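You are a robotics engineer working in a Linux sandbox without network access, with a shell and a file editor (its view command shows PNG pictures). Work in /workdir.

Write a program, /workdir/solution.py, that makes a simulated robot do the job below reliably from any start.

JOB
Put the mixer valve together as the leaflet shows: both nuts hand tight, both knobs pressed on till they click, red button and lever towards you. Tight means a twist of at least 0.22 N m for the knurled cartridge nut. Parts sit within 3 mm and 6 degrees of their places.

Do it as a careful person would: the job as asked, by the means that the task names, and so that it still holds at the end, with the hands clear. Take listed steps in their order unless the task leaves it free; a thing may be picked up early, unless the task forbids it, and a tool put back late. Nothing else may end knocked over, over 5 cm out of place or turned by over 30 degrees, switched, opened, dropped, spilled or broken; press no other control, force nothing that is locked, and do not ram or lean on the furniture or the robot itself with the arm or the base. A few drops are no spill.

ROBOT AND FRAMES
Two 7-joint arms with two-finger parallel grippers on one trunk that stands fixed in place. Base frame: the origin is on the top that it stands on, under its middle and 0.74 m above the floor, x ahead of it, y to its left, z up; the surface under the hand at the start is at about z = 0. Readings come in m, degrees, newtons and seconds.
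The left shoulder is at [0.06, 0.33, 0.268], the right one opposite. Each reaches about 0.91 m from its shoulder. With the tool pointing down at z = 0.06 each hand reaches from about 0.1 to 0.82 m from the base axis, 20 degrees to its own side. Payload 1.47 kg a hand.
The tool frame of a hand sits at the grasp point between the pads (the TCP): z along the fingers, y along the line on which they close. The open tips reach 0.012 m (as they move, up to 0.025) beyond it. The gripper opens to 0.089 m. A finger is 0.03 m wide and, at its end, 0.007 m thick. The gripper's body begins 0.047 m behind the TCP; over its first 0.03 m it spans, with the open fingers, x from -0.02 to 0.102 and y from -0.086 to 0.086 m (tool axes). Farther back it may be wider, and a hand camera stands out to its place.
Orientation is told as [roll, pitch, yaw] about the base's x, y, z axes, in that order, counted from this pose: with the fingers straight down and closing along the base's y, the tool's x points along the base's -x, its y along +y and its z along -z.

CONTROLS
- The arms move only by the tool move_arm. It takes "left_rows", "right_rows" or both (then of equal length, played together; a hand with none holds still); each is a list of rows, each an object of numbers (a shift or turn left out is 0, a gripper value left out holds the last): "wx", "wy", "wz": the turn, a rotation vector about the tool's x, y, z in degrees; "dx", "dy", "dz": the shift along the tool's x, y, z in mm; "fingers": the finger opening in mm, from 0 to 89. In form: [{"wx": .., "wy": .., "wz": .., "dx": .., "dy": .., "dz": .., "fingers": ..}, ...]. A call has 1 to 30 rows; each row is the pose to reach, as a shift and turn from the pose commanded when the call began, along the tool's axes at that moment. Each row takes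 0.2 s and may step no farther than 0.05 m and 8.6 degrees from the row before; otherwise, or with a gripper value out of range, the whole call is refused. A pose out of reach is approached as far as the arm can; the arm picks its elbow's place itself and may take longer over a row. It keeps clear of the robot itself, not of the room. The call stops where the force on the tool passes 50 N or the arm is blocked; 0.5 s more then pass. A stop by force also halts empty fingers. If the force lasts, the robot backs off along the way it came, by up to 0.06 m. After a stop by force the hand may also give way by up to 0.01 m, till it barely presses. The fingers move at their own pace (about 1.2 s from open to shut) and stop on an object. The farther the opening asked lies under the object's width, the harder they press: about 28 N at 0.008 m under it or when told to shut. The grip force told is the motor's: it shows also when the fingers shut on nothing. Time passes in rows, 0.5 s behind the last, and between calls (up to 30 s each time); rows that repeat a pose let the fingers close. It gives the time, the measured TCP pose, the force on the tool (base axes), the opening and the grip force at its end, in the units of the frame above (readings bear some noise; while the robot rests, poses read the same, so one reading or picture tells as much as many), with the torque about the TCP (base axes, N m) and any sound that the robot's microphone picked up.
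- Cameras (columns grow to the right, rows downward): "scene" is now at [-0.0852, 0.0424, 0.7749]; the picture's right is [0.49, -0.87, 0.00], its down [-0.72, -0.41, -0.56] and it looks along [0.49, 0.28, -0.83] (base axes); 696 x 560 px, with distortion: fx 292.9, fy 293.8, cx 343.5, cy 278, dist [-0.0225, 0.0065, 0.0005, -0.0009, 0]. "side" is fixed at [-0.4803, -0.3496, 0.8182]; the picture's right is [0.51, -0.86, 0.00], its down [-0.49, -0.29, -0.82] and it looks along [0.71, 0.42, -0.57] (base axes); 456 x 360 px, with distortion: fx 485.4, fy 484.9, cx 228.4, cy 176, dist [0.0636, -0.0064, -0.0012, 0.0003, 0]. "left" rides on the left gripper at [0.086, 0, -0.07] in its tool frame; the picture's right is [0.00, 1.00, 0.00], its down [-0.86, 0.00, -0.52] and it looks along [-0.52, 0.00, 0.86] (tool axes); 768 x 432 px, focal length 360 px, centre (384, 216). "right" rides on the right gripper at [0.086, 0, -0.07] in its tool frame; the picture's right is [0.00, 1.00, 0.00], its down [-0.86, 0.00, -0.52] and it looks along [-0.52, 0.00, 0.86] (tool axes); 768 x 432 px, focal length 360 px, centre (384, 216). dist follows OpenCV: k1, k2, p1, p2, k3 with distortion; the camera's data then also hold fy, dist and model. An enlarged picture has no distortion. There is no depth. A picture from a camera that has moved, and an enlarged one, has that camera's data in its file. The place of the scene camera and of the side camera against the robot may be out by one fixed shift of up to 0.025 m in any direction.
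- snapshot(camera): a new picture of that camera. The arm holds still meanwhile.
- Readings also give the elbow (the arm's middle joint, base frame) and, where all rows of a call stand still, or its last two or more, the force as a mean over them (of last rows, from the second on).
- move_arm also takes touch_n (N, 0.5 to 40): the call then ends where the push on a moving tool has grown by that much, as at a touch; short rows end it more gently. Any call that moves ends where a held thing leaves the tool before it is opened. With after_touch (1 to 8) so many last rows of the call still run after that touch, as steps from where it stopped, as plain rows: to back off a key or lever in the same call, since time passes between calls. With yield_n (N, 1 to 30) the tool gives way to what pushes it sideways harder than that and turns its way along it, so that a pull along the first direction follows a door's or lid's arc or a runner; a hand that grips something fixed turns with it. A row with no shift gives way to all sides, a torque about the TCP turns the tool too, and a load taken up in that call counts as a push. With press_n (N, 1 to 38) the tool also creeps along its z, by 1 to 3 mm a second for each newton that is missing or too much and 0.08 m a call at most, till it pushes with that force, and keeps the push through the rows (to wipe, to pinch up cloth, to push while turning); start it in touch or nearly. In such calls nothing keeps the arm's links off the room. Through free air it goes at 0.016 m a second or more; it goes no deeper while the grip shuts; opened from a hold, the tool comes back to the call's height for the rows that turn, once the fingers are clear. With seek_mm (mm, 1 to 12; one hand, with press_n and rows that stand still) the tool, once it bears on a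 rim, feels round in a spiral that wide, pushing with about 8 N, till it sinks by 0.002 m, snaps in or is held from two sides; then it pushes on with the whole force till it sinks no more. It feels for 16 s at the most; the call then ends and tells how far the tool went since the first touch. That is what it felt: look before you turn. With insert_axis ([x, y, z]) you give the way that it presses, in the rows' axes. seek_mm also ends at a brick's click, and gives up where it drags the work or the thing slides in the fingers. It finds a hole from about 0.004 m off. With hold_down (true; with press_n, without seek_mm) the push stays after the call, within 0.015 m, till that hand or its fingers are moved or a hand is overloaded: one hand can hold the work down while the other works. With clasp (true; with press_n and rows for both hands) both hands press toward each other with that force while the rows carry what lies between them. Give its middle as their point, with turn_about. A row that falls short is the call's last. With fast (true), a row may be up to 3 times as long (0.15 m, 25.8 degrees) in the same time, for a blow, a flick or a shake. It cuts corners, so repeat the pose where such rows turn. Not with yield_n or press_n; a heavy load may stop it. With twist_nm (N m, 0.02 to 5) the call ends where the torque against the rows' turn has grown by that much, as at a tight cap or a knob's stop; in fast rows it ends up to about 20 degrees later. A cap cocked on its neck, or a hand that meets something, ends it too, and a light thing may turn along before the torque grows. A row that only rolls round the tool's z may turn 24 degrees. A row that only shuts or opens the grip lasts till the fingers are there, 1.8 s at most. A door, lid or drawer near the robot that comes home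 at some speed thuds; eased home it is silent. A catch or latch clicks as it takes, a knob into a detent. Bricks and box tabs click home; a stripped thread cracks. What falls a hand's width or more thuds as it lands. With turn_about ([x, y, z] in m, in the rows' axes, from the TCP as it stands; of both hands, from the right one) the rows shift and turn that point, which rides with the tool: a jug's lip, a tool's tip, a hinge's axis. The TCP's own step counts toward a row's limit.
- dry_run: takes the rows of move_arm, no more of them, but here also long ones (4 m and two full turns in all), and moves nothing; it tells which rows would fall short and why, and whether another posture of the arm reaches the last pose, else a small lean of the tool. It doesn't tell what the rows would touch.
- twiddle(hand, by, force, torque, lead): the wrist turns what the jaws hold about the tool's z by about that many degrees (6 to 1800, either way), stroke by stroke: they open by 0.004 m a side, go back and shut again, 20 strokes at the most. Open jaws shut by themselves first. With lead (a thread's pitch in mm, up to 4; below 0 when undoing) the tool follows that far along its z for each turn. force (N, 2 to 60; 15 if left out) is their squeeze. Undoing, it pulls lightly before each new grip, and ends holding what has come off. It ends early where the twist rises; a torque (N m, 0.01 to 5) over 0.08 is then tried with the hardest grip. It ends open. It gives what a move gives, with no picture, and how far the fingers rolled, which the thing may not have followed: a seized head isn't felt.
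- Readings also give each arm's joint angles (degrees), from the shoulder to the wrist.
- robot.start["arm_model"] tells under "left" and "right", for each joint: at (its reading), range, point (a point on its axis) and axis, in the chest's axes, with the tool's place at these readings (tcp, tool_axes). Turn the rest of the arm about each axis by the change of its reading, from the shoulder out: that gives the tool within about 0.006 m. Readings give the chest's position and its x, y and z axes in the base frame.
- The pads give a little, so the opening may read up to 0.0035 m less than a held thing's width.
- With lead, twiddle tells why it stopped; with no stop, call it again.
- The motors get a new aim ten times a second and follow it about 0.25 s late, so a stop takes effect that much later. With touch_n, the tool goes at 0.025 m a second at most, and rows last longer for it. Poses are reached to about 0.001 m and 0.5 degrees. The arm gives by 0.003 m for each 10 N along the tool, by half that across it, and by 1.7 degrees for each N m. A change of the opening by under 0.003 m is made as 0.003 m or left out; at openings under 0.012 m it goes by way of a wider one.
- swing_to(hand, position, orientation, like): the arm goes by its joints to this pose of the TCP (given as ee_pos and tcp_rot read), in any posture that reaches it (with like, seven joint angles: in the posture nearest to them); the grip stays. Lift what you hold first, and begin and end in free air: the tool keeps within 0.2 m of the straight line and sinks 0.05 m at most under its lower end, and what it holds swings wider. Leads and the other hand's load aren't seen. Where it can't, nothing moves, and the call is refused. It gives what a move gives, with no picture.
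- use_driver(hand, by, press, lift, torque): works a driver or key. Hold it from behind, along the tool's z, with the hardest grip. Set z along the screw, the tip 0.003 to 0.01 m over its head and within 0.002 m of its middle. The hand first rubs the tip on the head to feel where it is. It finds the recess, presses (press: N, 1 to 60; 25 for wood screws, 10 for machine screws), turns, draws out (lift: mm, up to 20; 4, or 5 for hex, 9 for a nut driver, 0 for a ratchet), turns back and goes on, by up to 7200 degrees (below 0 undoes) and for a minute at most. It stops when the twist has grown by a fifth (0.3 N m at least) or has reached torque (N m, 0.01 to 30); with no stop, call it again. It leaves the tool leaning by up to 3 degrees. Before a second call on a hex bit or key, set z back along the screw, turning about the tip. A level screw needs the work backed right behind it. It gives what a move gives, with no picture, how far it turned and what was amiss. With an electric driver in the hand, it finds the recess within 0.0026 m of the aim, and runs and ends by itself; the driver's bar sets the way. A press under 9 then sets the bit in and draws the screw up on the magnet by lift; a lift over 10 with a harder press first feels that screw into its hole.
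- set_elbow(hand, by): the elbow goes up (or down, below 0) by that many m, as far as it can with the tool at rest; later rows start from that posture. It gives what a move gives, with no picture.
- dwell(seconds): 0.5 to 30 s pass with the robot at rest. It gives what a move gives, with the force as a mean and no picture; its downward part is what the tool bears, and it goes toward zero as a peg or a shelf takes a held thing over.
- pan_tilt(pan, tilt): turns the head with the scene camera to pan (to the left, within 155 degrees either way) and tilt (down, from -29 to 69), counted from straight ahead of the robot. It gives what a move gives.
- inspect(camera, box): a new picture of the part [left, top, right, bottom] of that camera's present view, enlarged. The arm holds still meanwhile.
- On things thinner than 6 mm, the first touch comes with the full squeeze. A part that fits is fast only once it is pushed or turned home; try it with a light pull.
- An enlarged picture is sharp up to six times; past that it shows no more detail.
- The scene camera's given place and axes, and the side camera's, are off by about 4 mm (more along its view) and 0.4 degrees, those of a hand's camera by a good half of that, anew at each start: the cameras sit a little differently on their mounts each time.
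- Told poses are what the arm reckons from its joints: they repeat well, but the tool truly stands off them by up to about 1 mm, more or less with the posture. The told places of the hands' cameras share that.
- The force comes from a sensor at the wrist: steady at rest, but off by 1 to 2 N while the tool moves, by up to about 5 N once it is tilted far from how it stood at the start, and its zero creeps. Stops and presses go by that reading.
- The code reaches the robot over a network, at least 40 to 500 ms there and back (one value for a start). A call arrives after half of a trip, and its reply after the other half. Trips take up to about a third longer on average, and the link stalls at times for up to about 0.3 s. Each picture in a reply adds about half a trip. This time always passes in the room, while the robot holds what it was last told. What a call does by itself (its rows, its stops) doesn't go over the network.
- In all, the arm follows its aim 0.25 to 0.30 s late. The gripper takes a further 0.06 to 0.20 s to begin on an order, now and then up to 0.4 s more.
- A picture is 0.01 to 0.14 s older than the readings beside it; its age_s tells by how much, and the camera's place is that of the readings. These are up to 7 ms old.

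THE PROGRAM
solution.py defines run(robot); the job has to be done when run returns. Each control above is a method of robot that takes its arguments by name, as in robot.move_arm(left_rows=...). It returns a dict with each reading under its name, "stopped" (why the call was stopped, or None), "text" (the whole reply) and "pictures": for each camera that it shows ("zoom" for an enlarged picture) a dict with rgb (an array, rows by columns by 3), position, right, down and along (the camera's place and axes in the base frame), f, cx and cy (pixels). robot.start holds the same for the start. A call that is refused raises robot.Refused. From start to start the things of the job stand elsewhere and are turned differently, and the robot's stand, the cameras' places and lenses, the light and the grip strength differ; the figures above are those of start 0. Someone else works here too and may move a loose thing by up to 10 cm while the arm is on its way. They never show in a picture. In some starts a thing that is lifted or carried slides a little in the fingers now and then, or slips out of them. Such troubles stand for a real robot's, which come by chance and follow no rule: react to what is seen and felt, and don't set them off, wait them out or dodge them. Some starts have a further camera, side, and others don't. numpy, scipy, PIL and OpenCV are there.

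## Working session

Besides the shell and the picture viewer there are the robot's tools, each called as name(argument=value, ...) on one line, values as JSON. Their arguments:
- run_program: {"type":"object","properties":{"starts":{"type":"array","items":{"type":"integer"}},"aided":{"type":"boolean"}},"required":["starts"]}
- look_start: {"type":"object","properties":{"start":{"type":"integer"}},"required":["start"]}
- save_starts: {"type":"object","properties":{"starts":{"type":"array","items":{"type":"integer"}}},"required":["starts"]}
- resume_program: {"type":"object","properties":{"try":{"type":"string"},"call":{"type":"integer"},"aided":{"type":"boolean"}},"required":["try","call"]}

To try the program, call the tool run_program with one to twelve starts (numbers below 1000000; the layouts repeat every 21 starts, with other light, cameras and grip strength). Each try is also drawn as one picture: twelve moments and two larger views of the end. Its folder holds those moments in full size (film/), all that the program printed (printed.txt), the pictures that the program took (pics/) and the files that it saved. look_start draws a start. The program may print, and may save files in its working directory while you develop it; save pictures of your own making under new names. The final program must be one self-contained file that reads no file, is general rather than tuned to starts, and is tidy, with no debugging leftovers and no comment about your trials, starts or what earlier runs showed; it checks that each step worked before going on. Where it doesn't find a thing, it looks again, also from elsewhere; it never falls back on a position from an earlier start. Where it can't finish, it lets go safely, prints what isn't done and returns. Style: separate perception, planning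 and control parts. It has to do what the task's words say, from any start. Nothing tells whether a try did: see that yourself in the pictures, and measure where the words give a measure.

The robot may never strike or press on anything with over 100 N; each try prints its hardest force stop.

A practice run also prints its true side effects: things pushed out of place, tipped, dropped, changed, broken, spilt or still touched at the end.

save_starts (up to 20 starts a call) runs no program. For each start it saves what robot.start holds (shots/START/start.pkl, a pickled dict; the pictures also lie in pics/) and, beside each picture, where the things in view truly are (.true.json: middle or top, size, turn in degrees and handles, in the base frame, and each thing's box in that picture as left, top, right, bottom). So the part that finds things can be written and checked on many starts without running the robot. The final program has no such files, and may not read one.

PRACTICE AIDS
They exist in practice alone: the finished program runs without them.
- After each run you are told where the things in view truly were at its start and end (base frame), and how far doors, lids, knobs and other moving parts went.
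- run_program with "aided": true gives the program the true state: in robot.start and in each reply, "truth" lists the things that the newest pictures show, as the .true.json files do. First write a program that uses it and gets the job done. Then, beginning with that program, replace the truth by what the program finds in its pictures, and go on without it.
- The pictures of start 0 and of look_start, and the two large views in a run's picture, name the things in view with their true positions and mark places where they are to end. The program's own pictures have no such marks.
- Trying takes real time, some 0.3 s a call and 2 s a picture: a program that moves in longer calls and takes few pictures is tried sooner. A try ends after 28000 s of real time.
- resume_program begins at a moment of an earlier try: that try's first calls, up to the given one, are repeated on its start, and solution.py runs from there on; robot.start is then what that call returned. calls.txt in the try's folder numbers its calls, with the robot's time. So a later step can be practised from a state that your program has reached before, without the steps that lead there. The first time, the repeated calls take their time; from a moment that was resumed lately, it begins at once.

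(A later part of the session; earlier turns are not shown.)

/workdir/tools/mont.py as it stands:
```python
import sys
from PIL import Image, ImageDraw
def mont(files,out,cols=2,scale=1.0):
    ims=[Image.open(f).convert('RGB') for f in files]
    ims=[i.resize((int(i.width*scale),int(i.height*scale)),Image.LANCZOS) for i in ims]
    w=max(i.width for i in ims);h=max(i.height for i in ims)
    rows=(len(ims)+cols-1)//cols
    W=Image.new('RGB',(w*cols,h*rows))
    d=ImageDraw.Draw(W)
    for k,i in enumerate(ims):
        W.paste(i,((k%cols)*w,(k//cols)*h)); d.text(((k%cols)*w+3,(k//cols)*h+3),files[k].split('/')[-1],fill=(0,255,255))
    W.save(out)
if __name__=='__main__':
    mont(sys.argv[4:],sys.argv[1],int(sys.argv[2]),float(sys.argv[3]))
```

View /tmp/m1.png

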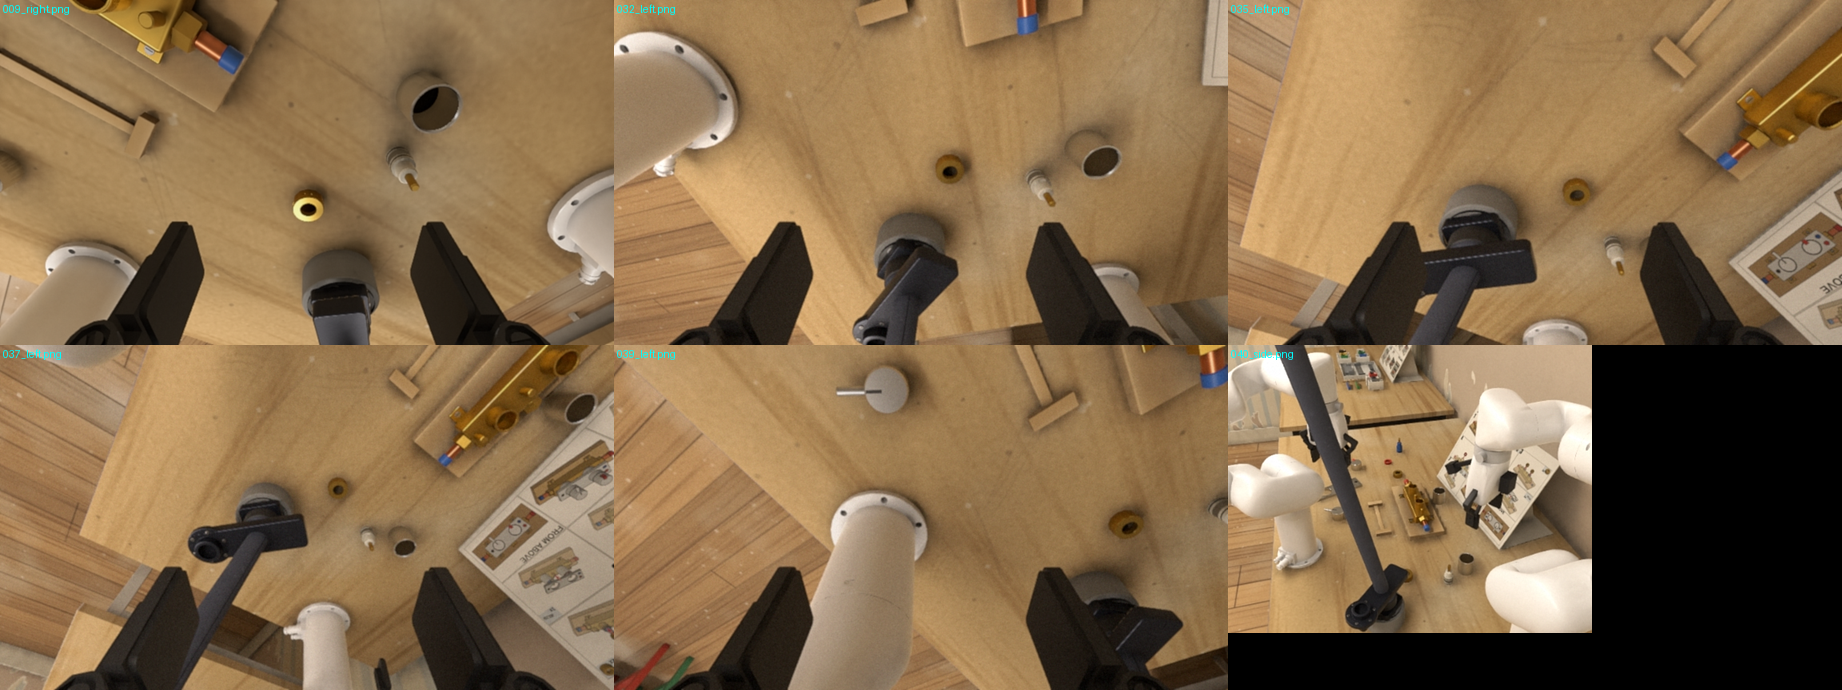

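View /tmp/m2.png

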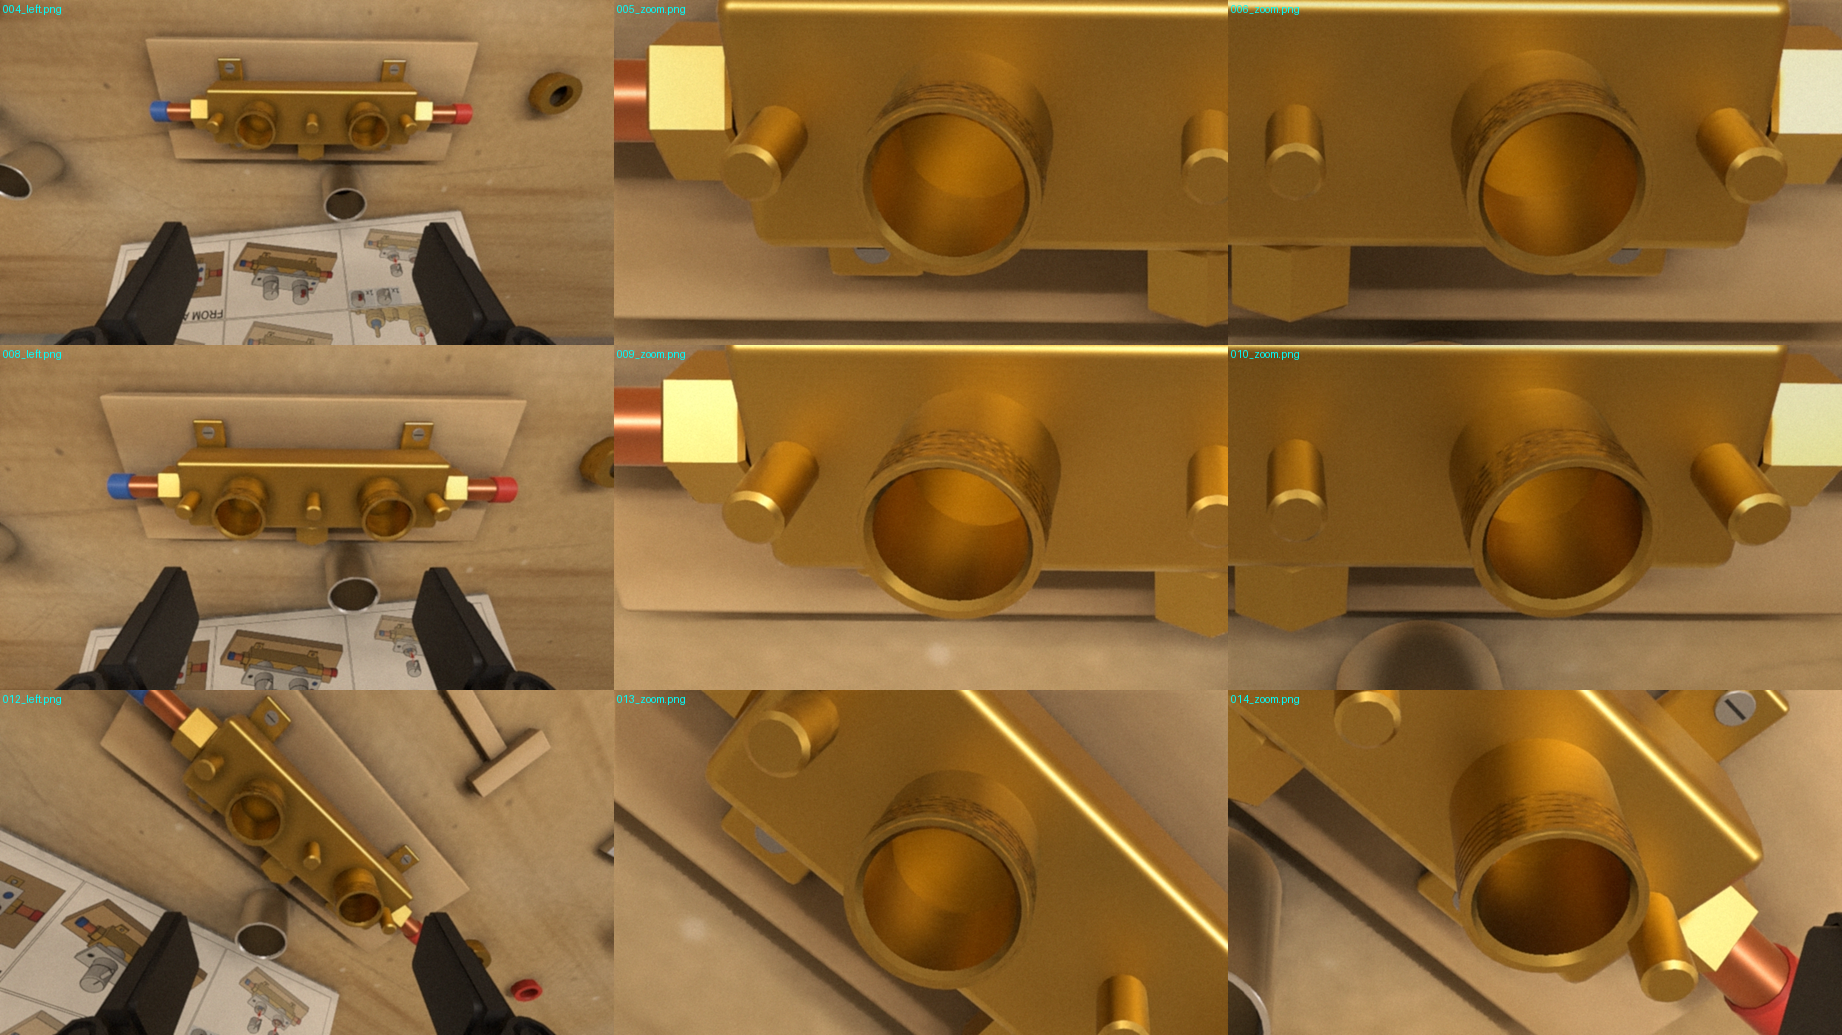

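```bash
mkdir -p /workdir/src && cd /workdir/src && cat > a_geometry.py <<'EOF'
"""Assembles the mixer valve in the leaflet's order, with two arms and their cameras.

Lengths are in mm, angles in degrees, poses are 4 x 4 matrices in the base frame.
The valve's own frame has its origin on the bench under its middle, x from the red to the
blue pipe end and y to the back. A part's frame has its origin in the middle of its foot.
"""
import itertools
from dataclasses import dataclass, field
from functools import cached_property

import cv2
import numpy as np
from scipy.spatial.transform import Rotation

cv2.setNumThreads(1)

# =============================================================================
# Geometry
# =============================================================================

UP = np.array([0.0, 0.0, 1.0])
inv = np.linalg.inv
norm = np.linalg.norm


def shift(x=0.0, y=0.0, z=0.0):
    pose = np.eye(4)
    pose[:3, 3] = x, y, z
    return pose


def turn(x=0.0, y=0.0, z=0.0):
    """The pose of a rotation vector."""
    pose = np.eye(4)
    pose[:3, :3] = Rotation.from_rotvec(np.radians([x, y, z])).as_matrix()
    return pose


def nudge(six):
    """The pose of a shift followed by a rotation vector."""
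    return shift(*six[:3]) @ turn(*six[3:])


def as_six(pose):
    return np.r_[pose[:3, 3], np.degrees(Rotation.from_matrix(pose[:3, :3]).as_rotvec())]


def frame(x, y, z, origin):
    """A pose from three nearly square axes."""
    u, _, vt = np.linalg.svd(np.column_stack([x, y, z]))
    pose = shift(*origin)
    pose[:3, :3] = u @ vt
    return pose


def apply(pose, points):
    return np.asarray(points) @ pose[:3, :3].T + pose[:3, 3]


def place(pose):
    return pose[:3, 3]


def heading(vector):
    return float(np.degrees(np.arctan2(vector[1], vector[0])))


def yaw_of(pose):
    return heading(pose[:3, 0])


def tilt_of(pose):
    return float(np.degrees(np.arccos(np.clip(pose[2, 2], -1, 1))))


def wrap(angle):
    return (angle + 180) % 360 - 180


def apart(a, b):
    """The level distance between two poses."""
    return float(norm(place(a)[:2] - place(b)[:2]))


def disc(reach, step):
    """Level offsets on a grid, up to a distance."""
    line = np.arange(-int(reach / step), int(reach / step) + 1) * float(step)
    x, y = (a.ravel() for a in np.meshgrid(line, line))
    return np.c_[x, y, 0 * x][np.hypot(x, y) <= reach + 0.45 * step]


DOWN = turn(y=180)


def upright_tool(position, yaw):
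    """The tool pose with the fingers straight down."""
    return shift(*position) @ turn(z=yaw) @ DOWN


def finger_reach(opening):
    """How far the finger tips stand beyond the TCP; they swing on 55 mm links."""
    return float(np.sqrt(55.0 ** 2 - (opening / 2 - 9) ** 2) - 30)

EOF
cat > /tmp/k0.py <<'EOF'
import sys;sys.path.insert(0,'/workdir/src')
from a_geometry import *
import pickle
np.set_printoptions(precision=2,suppress=True,linewidth=200)
s=pickle.load(open('/workdir/shots/0/start.pkl','rb'))
for h in ('left','right'):
    m=s['arm_model'][h];pt=(np.array(m['point'])+s['chest position'])*1000;ax=np.array(m['axis']);M=np.eye(4)
    for i in range(7):
        print(apply(M,pt[i]),M[:3,:3]@ax[i])
        M=M@shift(*pt[i])@turn(*(-ax[i]*m['at'][i]))@shift(*-pt[i])
    print(M@frame(*m['tool_axes'],(np.array(m['tcp'])+s['chest position'])*1000))
EOF
python /tmp/k0.py; cd /workdir; python tools/mont.py /tmp/m1.png 4 1.0 $(for i in 0 1 4 6 11 16 17 18 9 5 13 15; do ls shots/$i/pics/*side.png; done)
```

```text
[ 60.  330.  268.1] [ 0.  0. -1.]
[ 60.  330.  268.1] [0. 1. 0.]
[ 59.99 329.98 561.12] [-0. -0. -1.]
[112.48 330.03 561.15] [0. 1. 0.]
[ 34.97 329.96 903.69] [-0.  0. -1.]
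[ 34.97 329.96 903.69] [-0.  1.  0.]
[ -41.01  329.96 1000.65] [-0.  0. -1.]
[[  -1.      0.      0.    -41.02]
 [  -0.     -1.     -0.    329.89]
 [   0.     -0.      1.   1150.45]
 [   0.      0.      0.      1.  ]]
[  60.  -330.   268.1] [0. 0. 1.]
[  60.  -330.   268.1] [0. 1. 0.]
[  60.02 -330.05  561.18] [0. 0. 1.]
[ 112.48 -330.02  561.15] [-0.  1. -0.]
[  34.96 -329.99  903.67] [-0. -0.  1.]
[  34.96 -329.99  903.67] [-0.  1.  0.]
[ -41.1  -330.03 1000.64] [-0.  0.  1.]
[[  -1.      0.     -0.    -41.16]
 [  -0.     -1.      0.   -329.97]
 [  -0.      0.      1.   1150.44]
 [   0.      0.      0.      1.  ]]
```

View /tmp/m1.png

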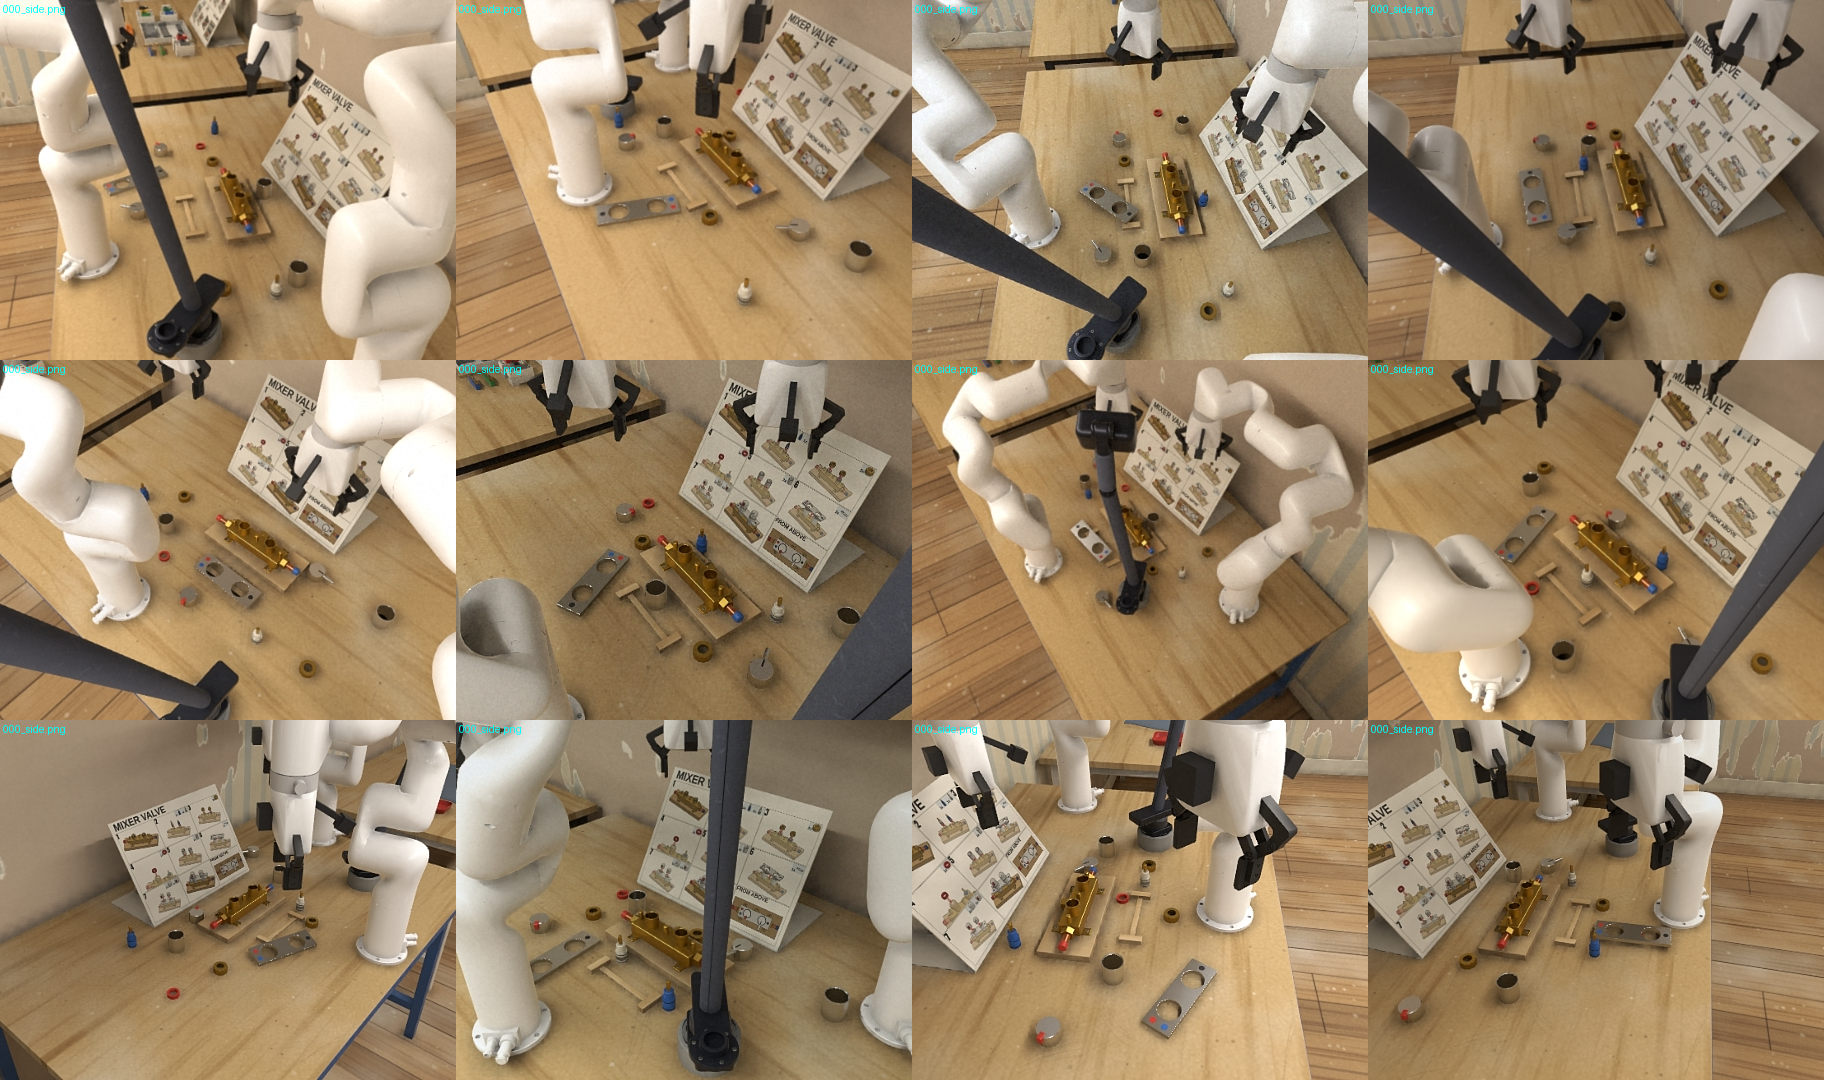

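```bash
cd /workdir/src && cat > /tmp/kin0.py <<'EOF'
import sys;sys.path.insert(0,'/workdir/src')
from a_geometry import *
import pickle,json,glob
np.set_printoptions(precision=1,suppress=True,linewidth=200)
def links(s,h,q):
    m=s['arm_model'][h];pt=(np.array(m['point'])+s['chest position'])*1000;ax=np.array(m['axis']);out=[np.eye(4)];M=np.eye(4);Z=np.eye(4)
    for i in range(7):
        M=M@shift(*pt[i])@turn(*(ax[i]*(q[i]-m['at'][i])))@shift(*-pt[i]);Z=Z@shift(*pt[i])@turn(*(-ax[i]*m['at'][i]))@shift(*-pt[i])
        out.append(M@inv(Z))
    B=shift(pt[0][0],pt[0][1],0)
    return [o@B for o in out],M@frame(*m['tool_axes'],(np.array(m['tcp'])+s['chest position'])*1000)
def cam(p):
    return frame(p['right'],p['down'],p['along'],np.array(p['position'])*1000)
def proj(p,P):
    Q=apply(inv(cam(p)),P);return Q[:,:2]/Q[:,2:]*p['f']+[p['cx'],p['cy']],Q[:,2]
def undist(p):
    if 'dist' not in p:return p['rgb']
    K=np.array([[p['f'],0,p['cx']],[0,p['fy'],p['cy']],[0,0,1]]);K2=K.copy();K2[1,1]=p['f']
    return cv2.undistort(p['rgb'],K,np.array(p['dist']),None,K2)
def ball(im,p,c,r,col,k=1):
    e=place(cam(p));d=c-e;D=norm(d);d=d/D
    if D<r*1.05:return
    u=np.cross(d,[.1,.2,.97]);u/=norm(u);v=np.cross(d,u);a=np.linspace(0,6.283,40)
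    P=c-d*r*r/D+r*np.sqrt(1-r*r/D/D)*(np.cos(a)[:,None]*u+np.sin(a)[:,None]*v)
    uv,z=proj(p,P)
    if z.min()>10: cv2.polylines(im,[(uv*k).astype(np.int32)],True,col,1,cv2.LINE_AA)
if __name__=='__main__':
  S=[(0,0,0,45,50),(0,0,0,100,48),(0,0,0,150,48),(1,0,0,200,50),(1,0,-10,262,55),(2,0,65,270,55),(2,0,70,340,50),(2,0,30,410,52),(2,0,0,465,48),(3,10,0,510,48),(3,50,0,558,52),
   (4,50,-65,560,50),(4,20,-60,620,48),(4,-15,-25,680,48),(5,-25,0,750,45),(5,-25,25,820,48),(5,-25,50,900,45),(6,-25,0,902,45),(6,-90,0,905,48),(6,-101,0,960,45)]
  G=[(0,0,-130,45),(0,0,-85,42),(86,0,-70,24),(-55,0,-100,30),(0,65,-70,22),(0,-65,-70,22)]
  ims=[]
  for n,c in eval(sys.argv[1]):
    s=pickle.load(open(f'/workdir/shots/{n}/start.pkl','rb'));p=s['pictures'][c];k=2 if c=='side' else 1.3
    im=cv2.resize(undist(p)[:,:,::-1],None,fx=k,fy=k,interpolation=cv2.INTER_CUBIC)
    for h in ('left','right'):
        L,T=links(s,h,s[h+'_joint angles']);sg=float(sys.argv[2 if h=='left' else 3])
        for l,x,y,z,r in S: ball(im,p,apply(L[l],[x,y*sg,z]),r,[(255,0,0),(0,160,0),(0,0,255)][l%3],k)
        for x,y,z,r in G: ball(im,p,apply(T,[x,y,z]),r,(255,0,255),k)
    ims.append(cv2.resize(im,(912,720)))
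  cv2.imwrite('/tmp/m1.png',np.vstack([np.hstack(ims[i:i+2]) for i in range(0,len(ims),2)]))
EOF
python /tmp/kin0.py "[(17,'side'),(17,'scene'),(0,'side'),(0,'scene')]" 1 -1
```

```text
(no output)
```

View /tmp/m1.png

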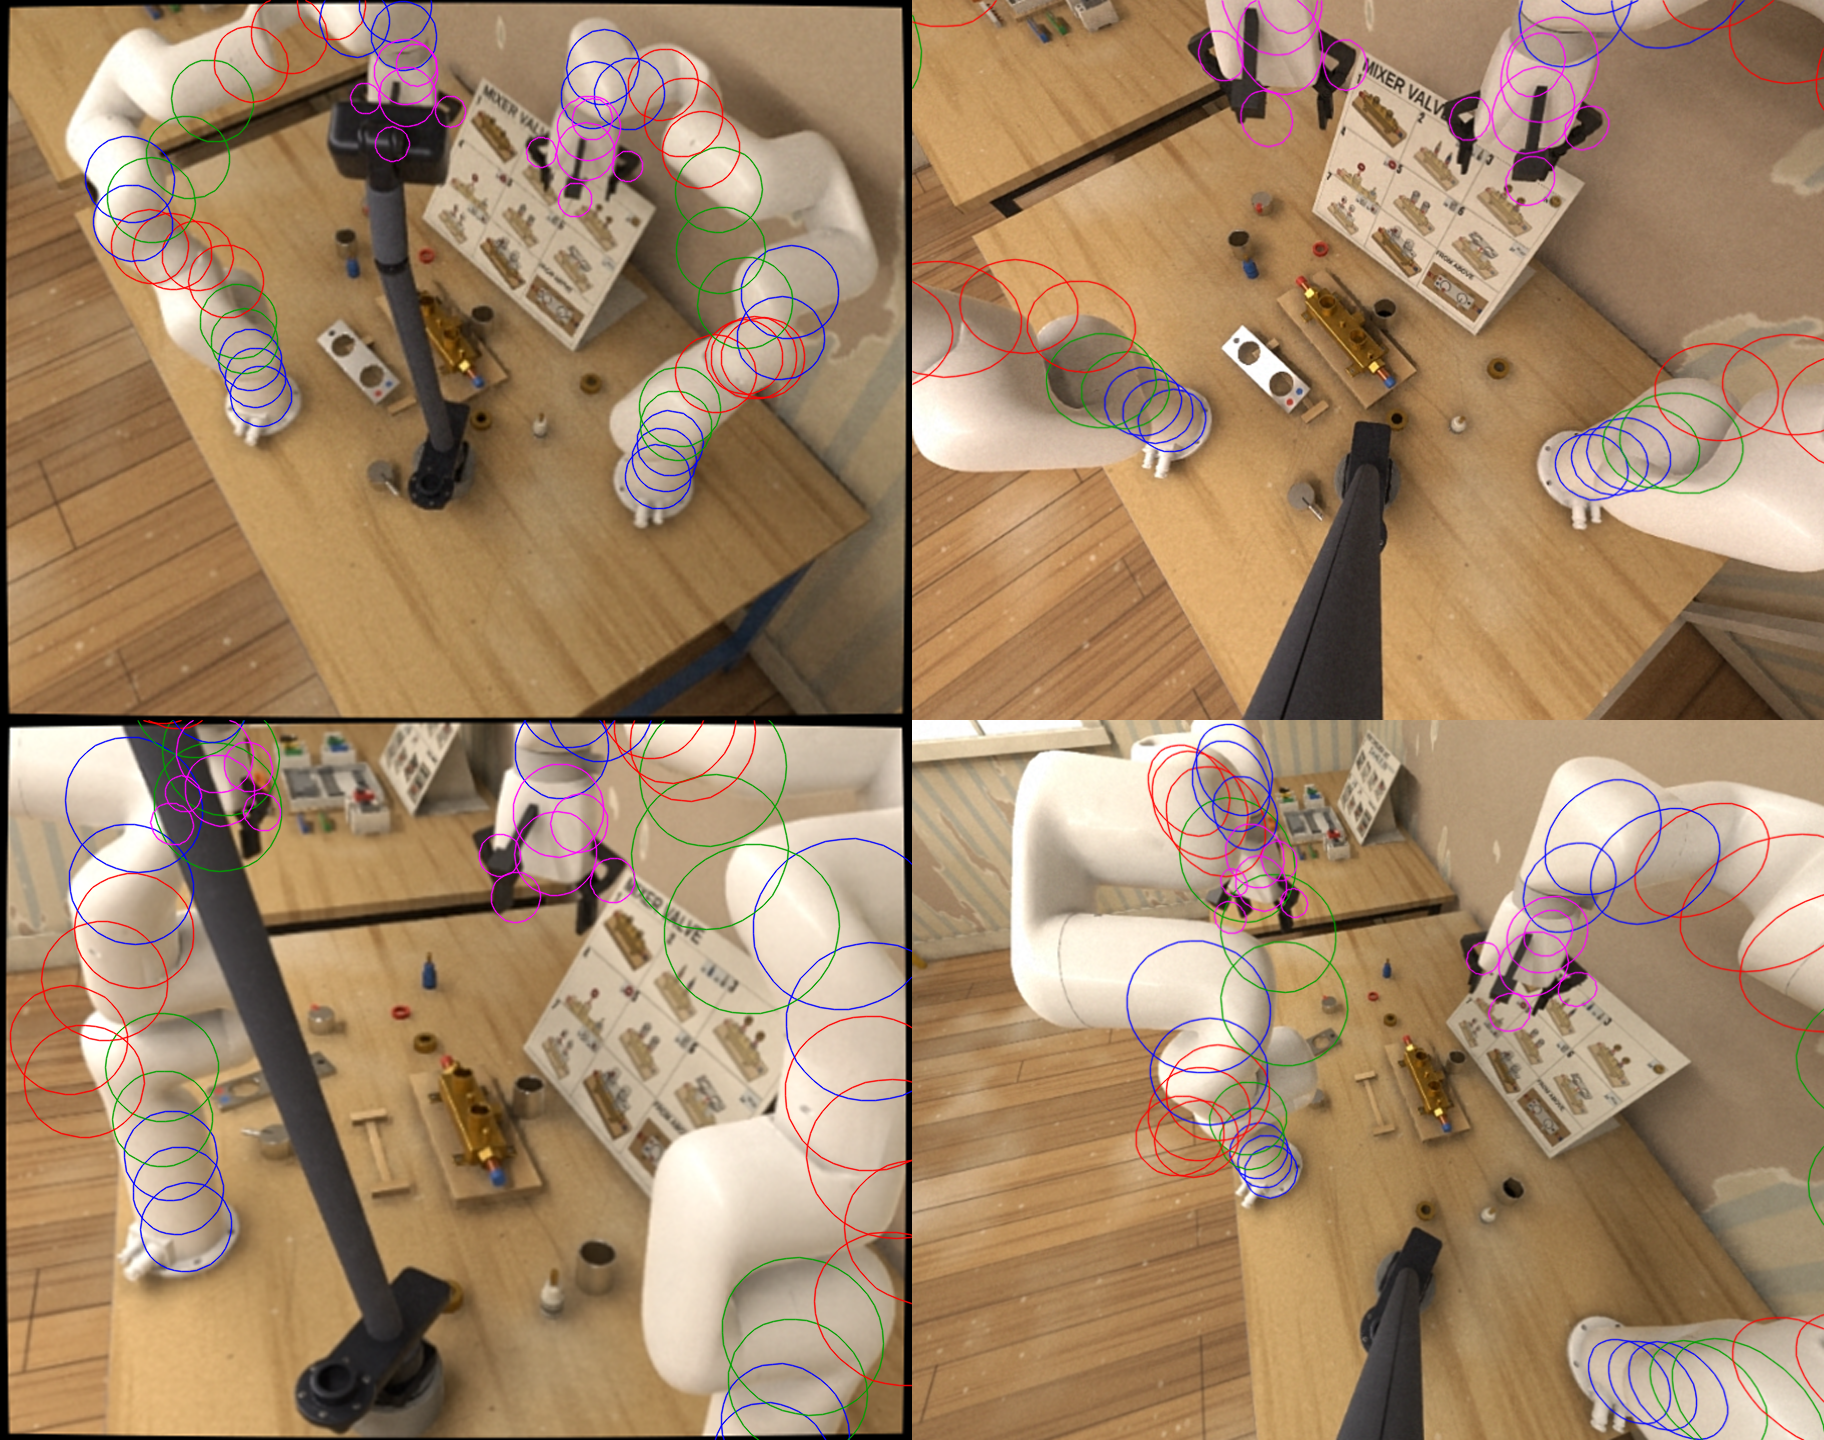

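```bash
cd /workdir/src && python - <<'EOF'
s=open('/tmp/kin0.py').read()
a=s.index("  S=[");b=s.index("  ims=[]")
s=s[:a]+'''  S=[(0,0,0,45,50),(0,0,0,100,48),(0,0,0,150,48),(1,0,0,200,50),(1,0,0,265,57),(1,0,50,268,55),(2,0,105,268,56),(2,0,95,330,52),(2,0,60,390,56),(2,0,10,435,54),(3,0,0,490,48),(3,25,0,530,50),(3,52,0,561,52),
   (4,52,-45,561,48),(4,52,-90,561,50),(4,25,-80,620,50),(4,-10,-45,670,52),(4,-25,-5,715,50),(5,-25,0,770,44),(5,-25,35,820,48),(5,-25,70,865,44),(5,-25,70,903,44),(6,-25,15,903,44),(6,-65,0,895,44),(6,-101,0,880,48),(6,-101,0,925,46),(6,-101,0,970,44)]
  G=[(0,0,-130,45),(0,0,-85,42),(86,0,-70,24),(-55,0,-100,30),(0,65,-70,22),(0,-65,-70,22)]
'''+s[b:]
open('/tmp/kin0.py','w').write(s)
EOF
python /tmp/kin0.py "[(17,'side'),(11,'scene'),(9,'side'),(0,'scene')]" -1 1
```

```text
(no output)
```

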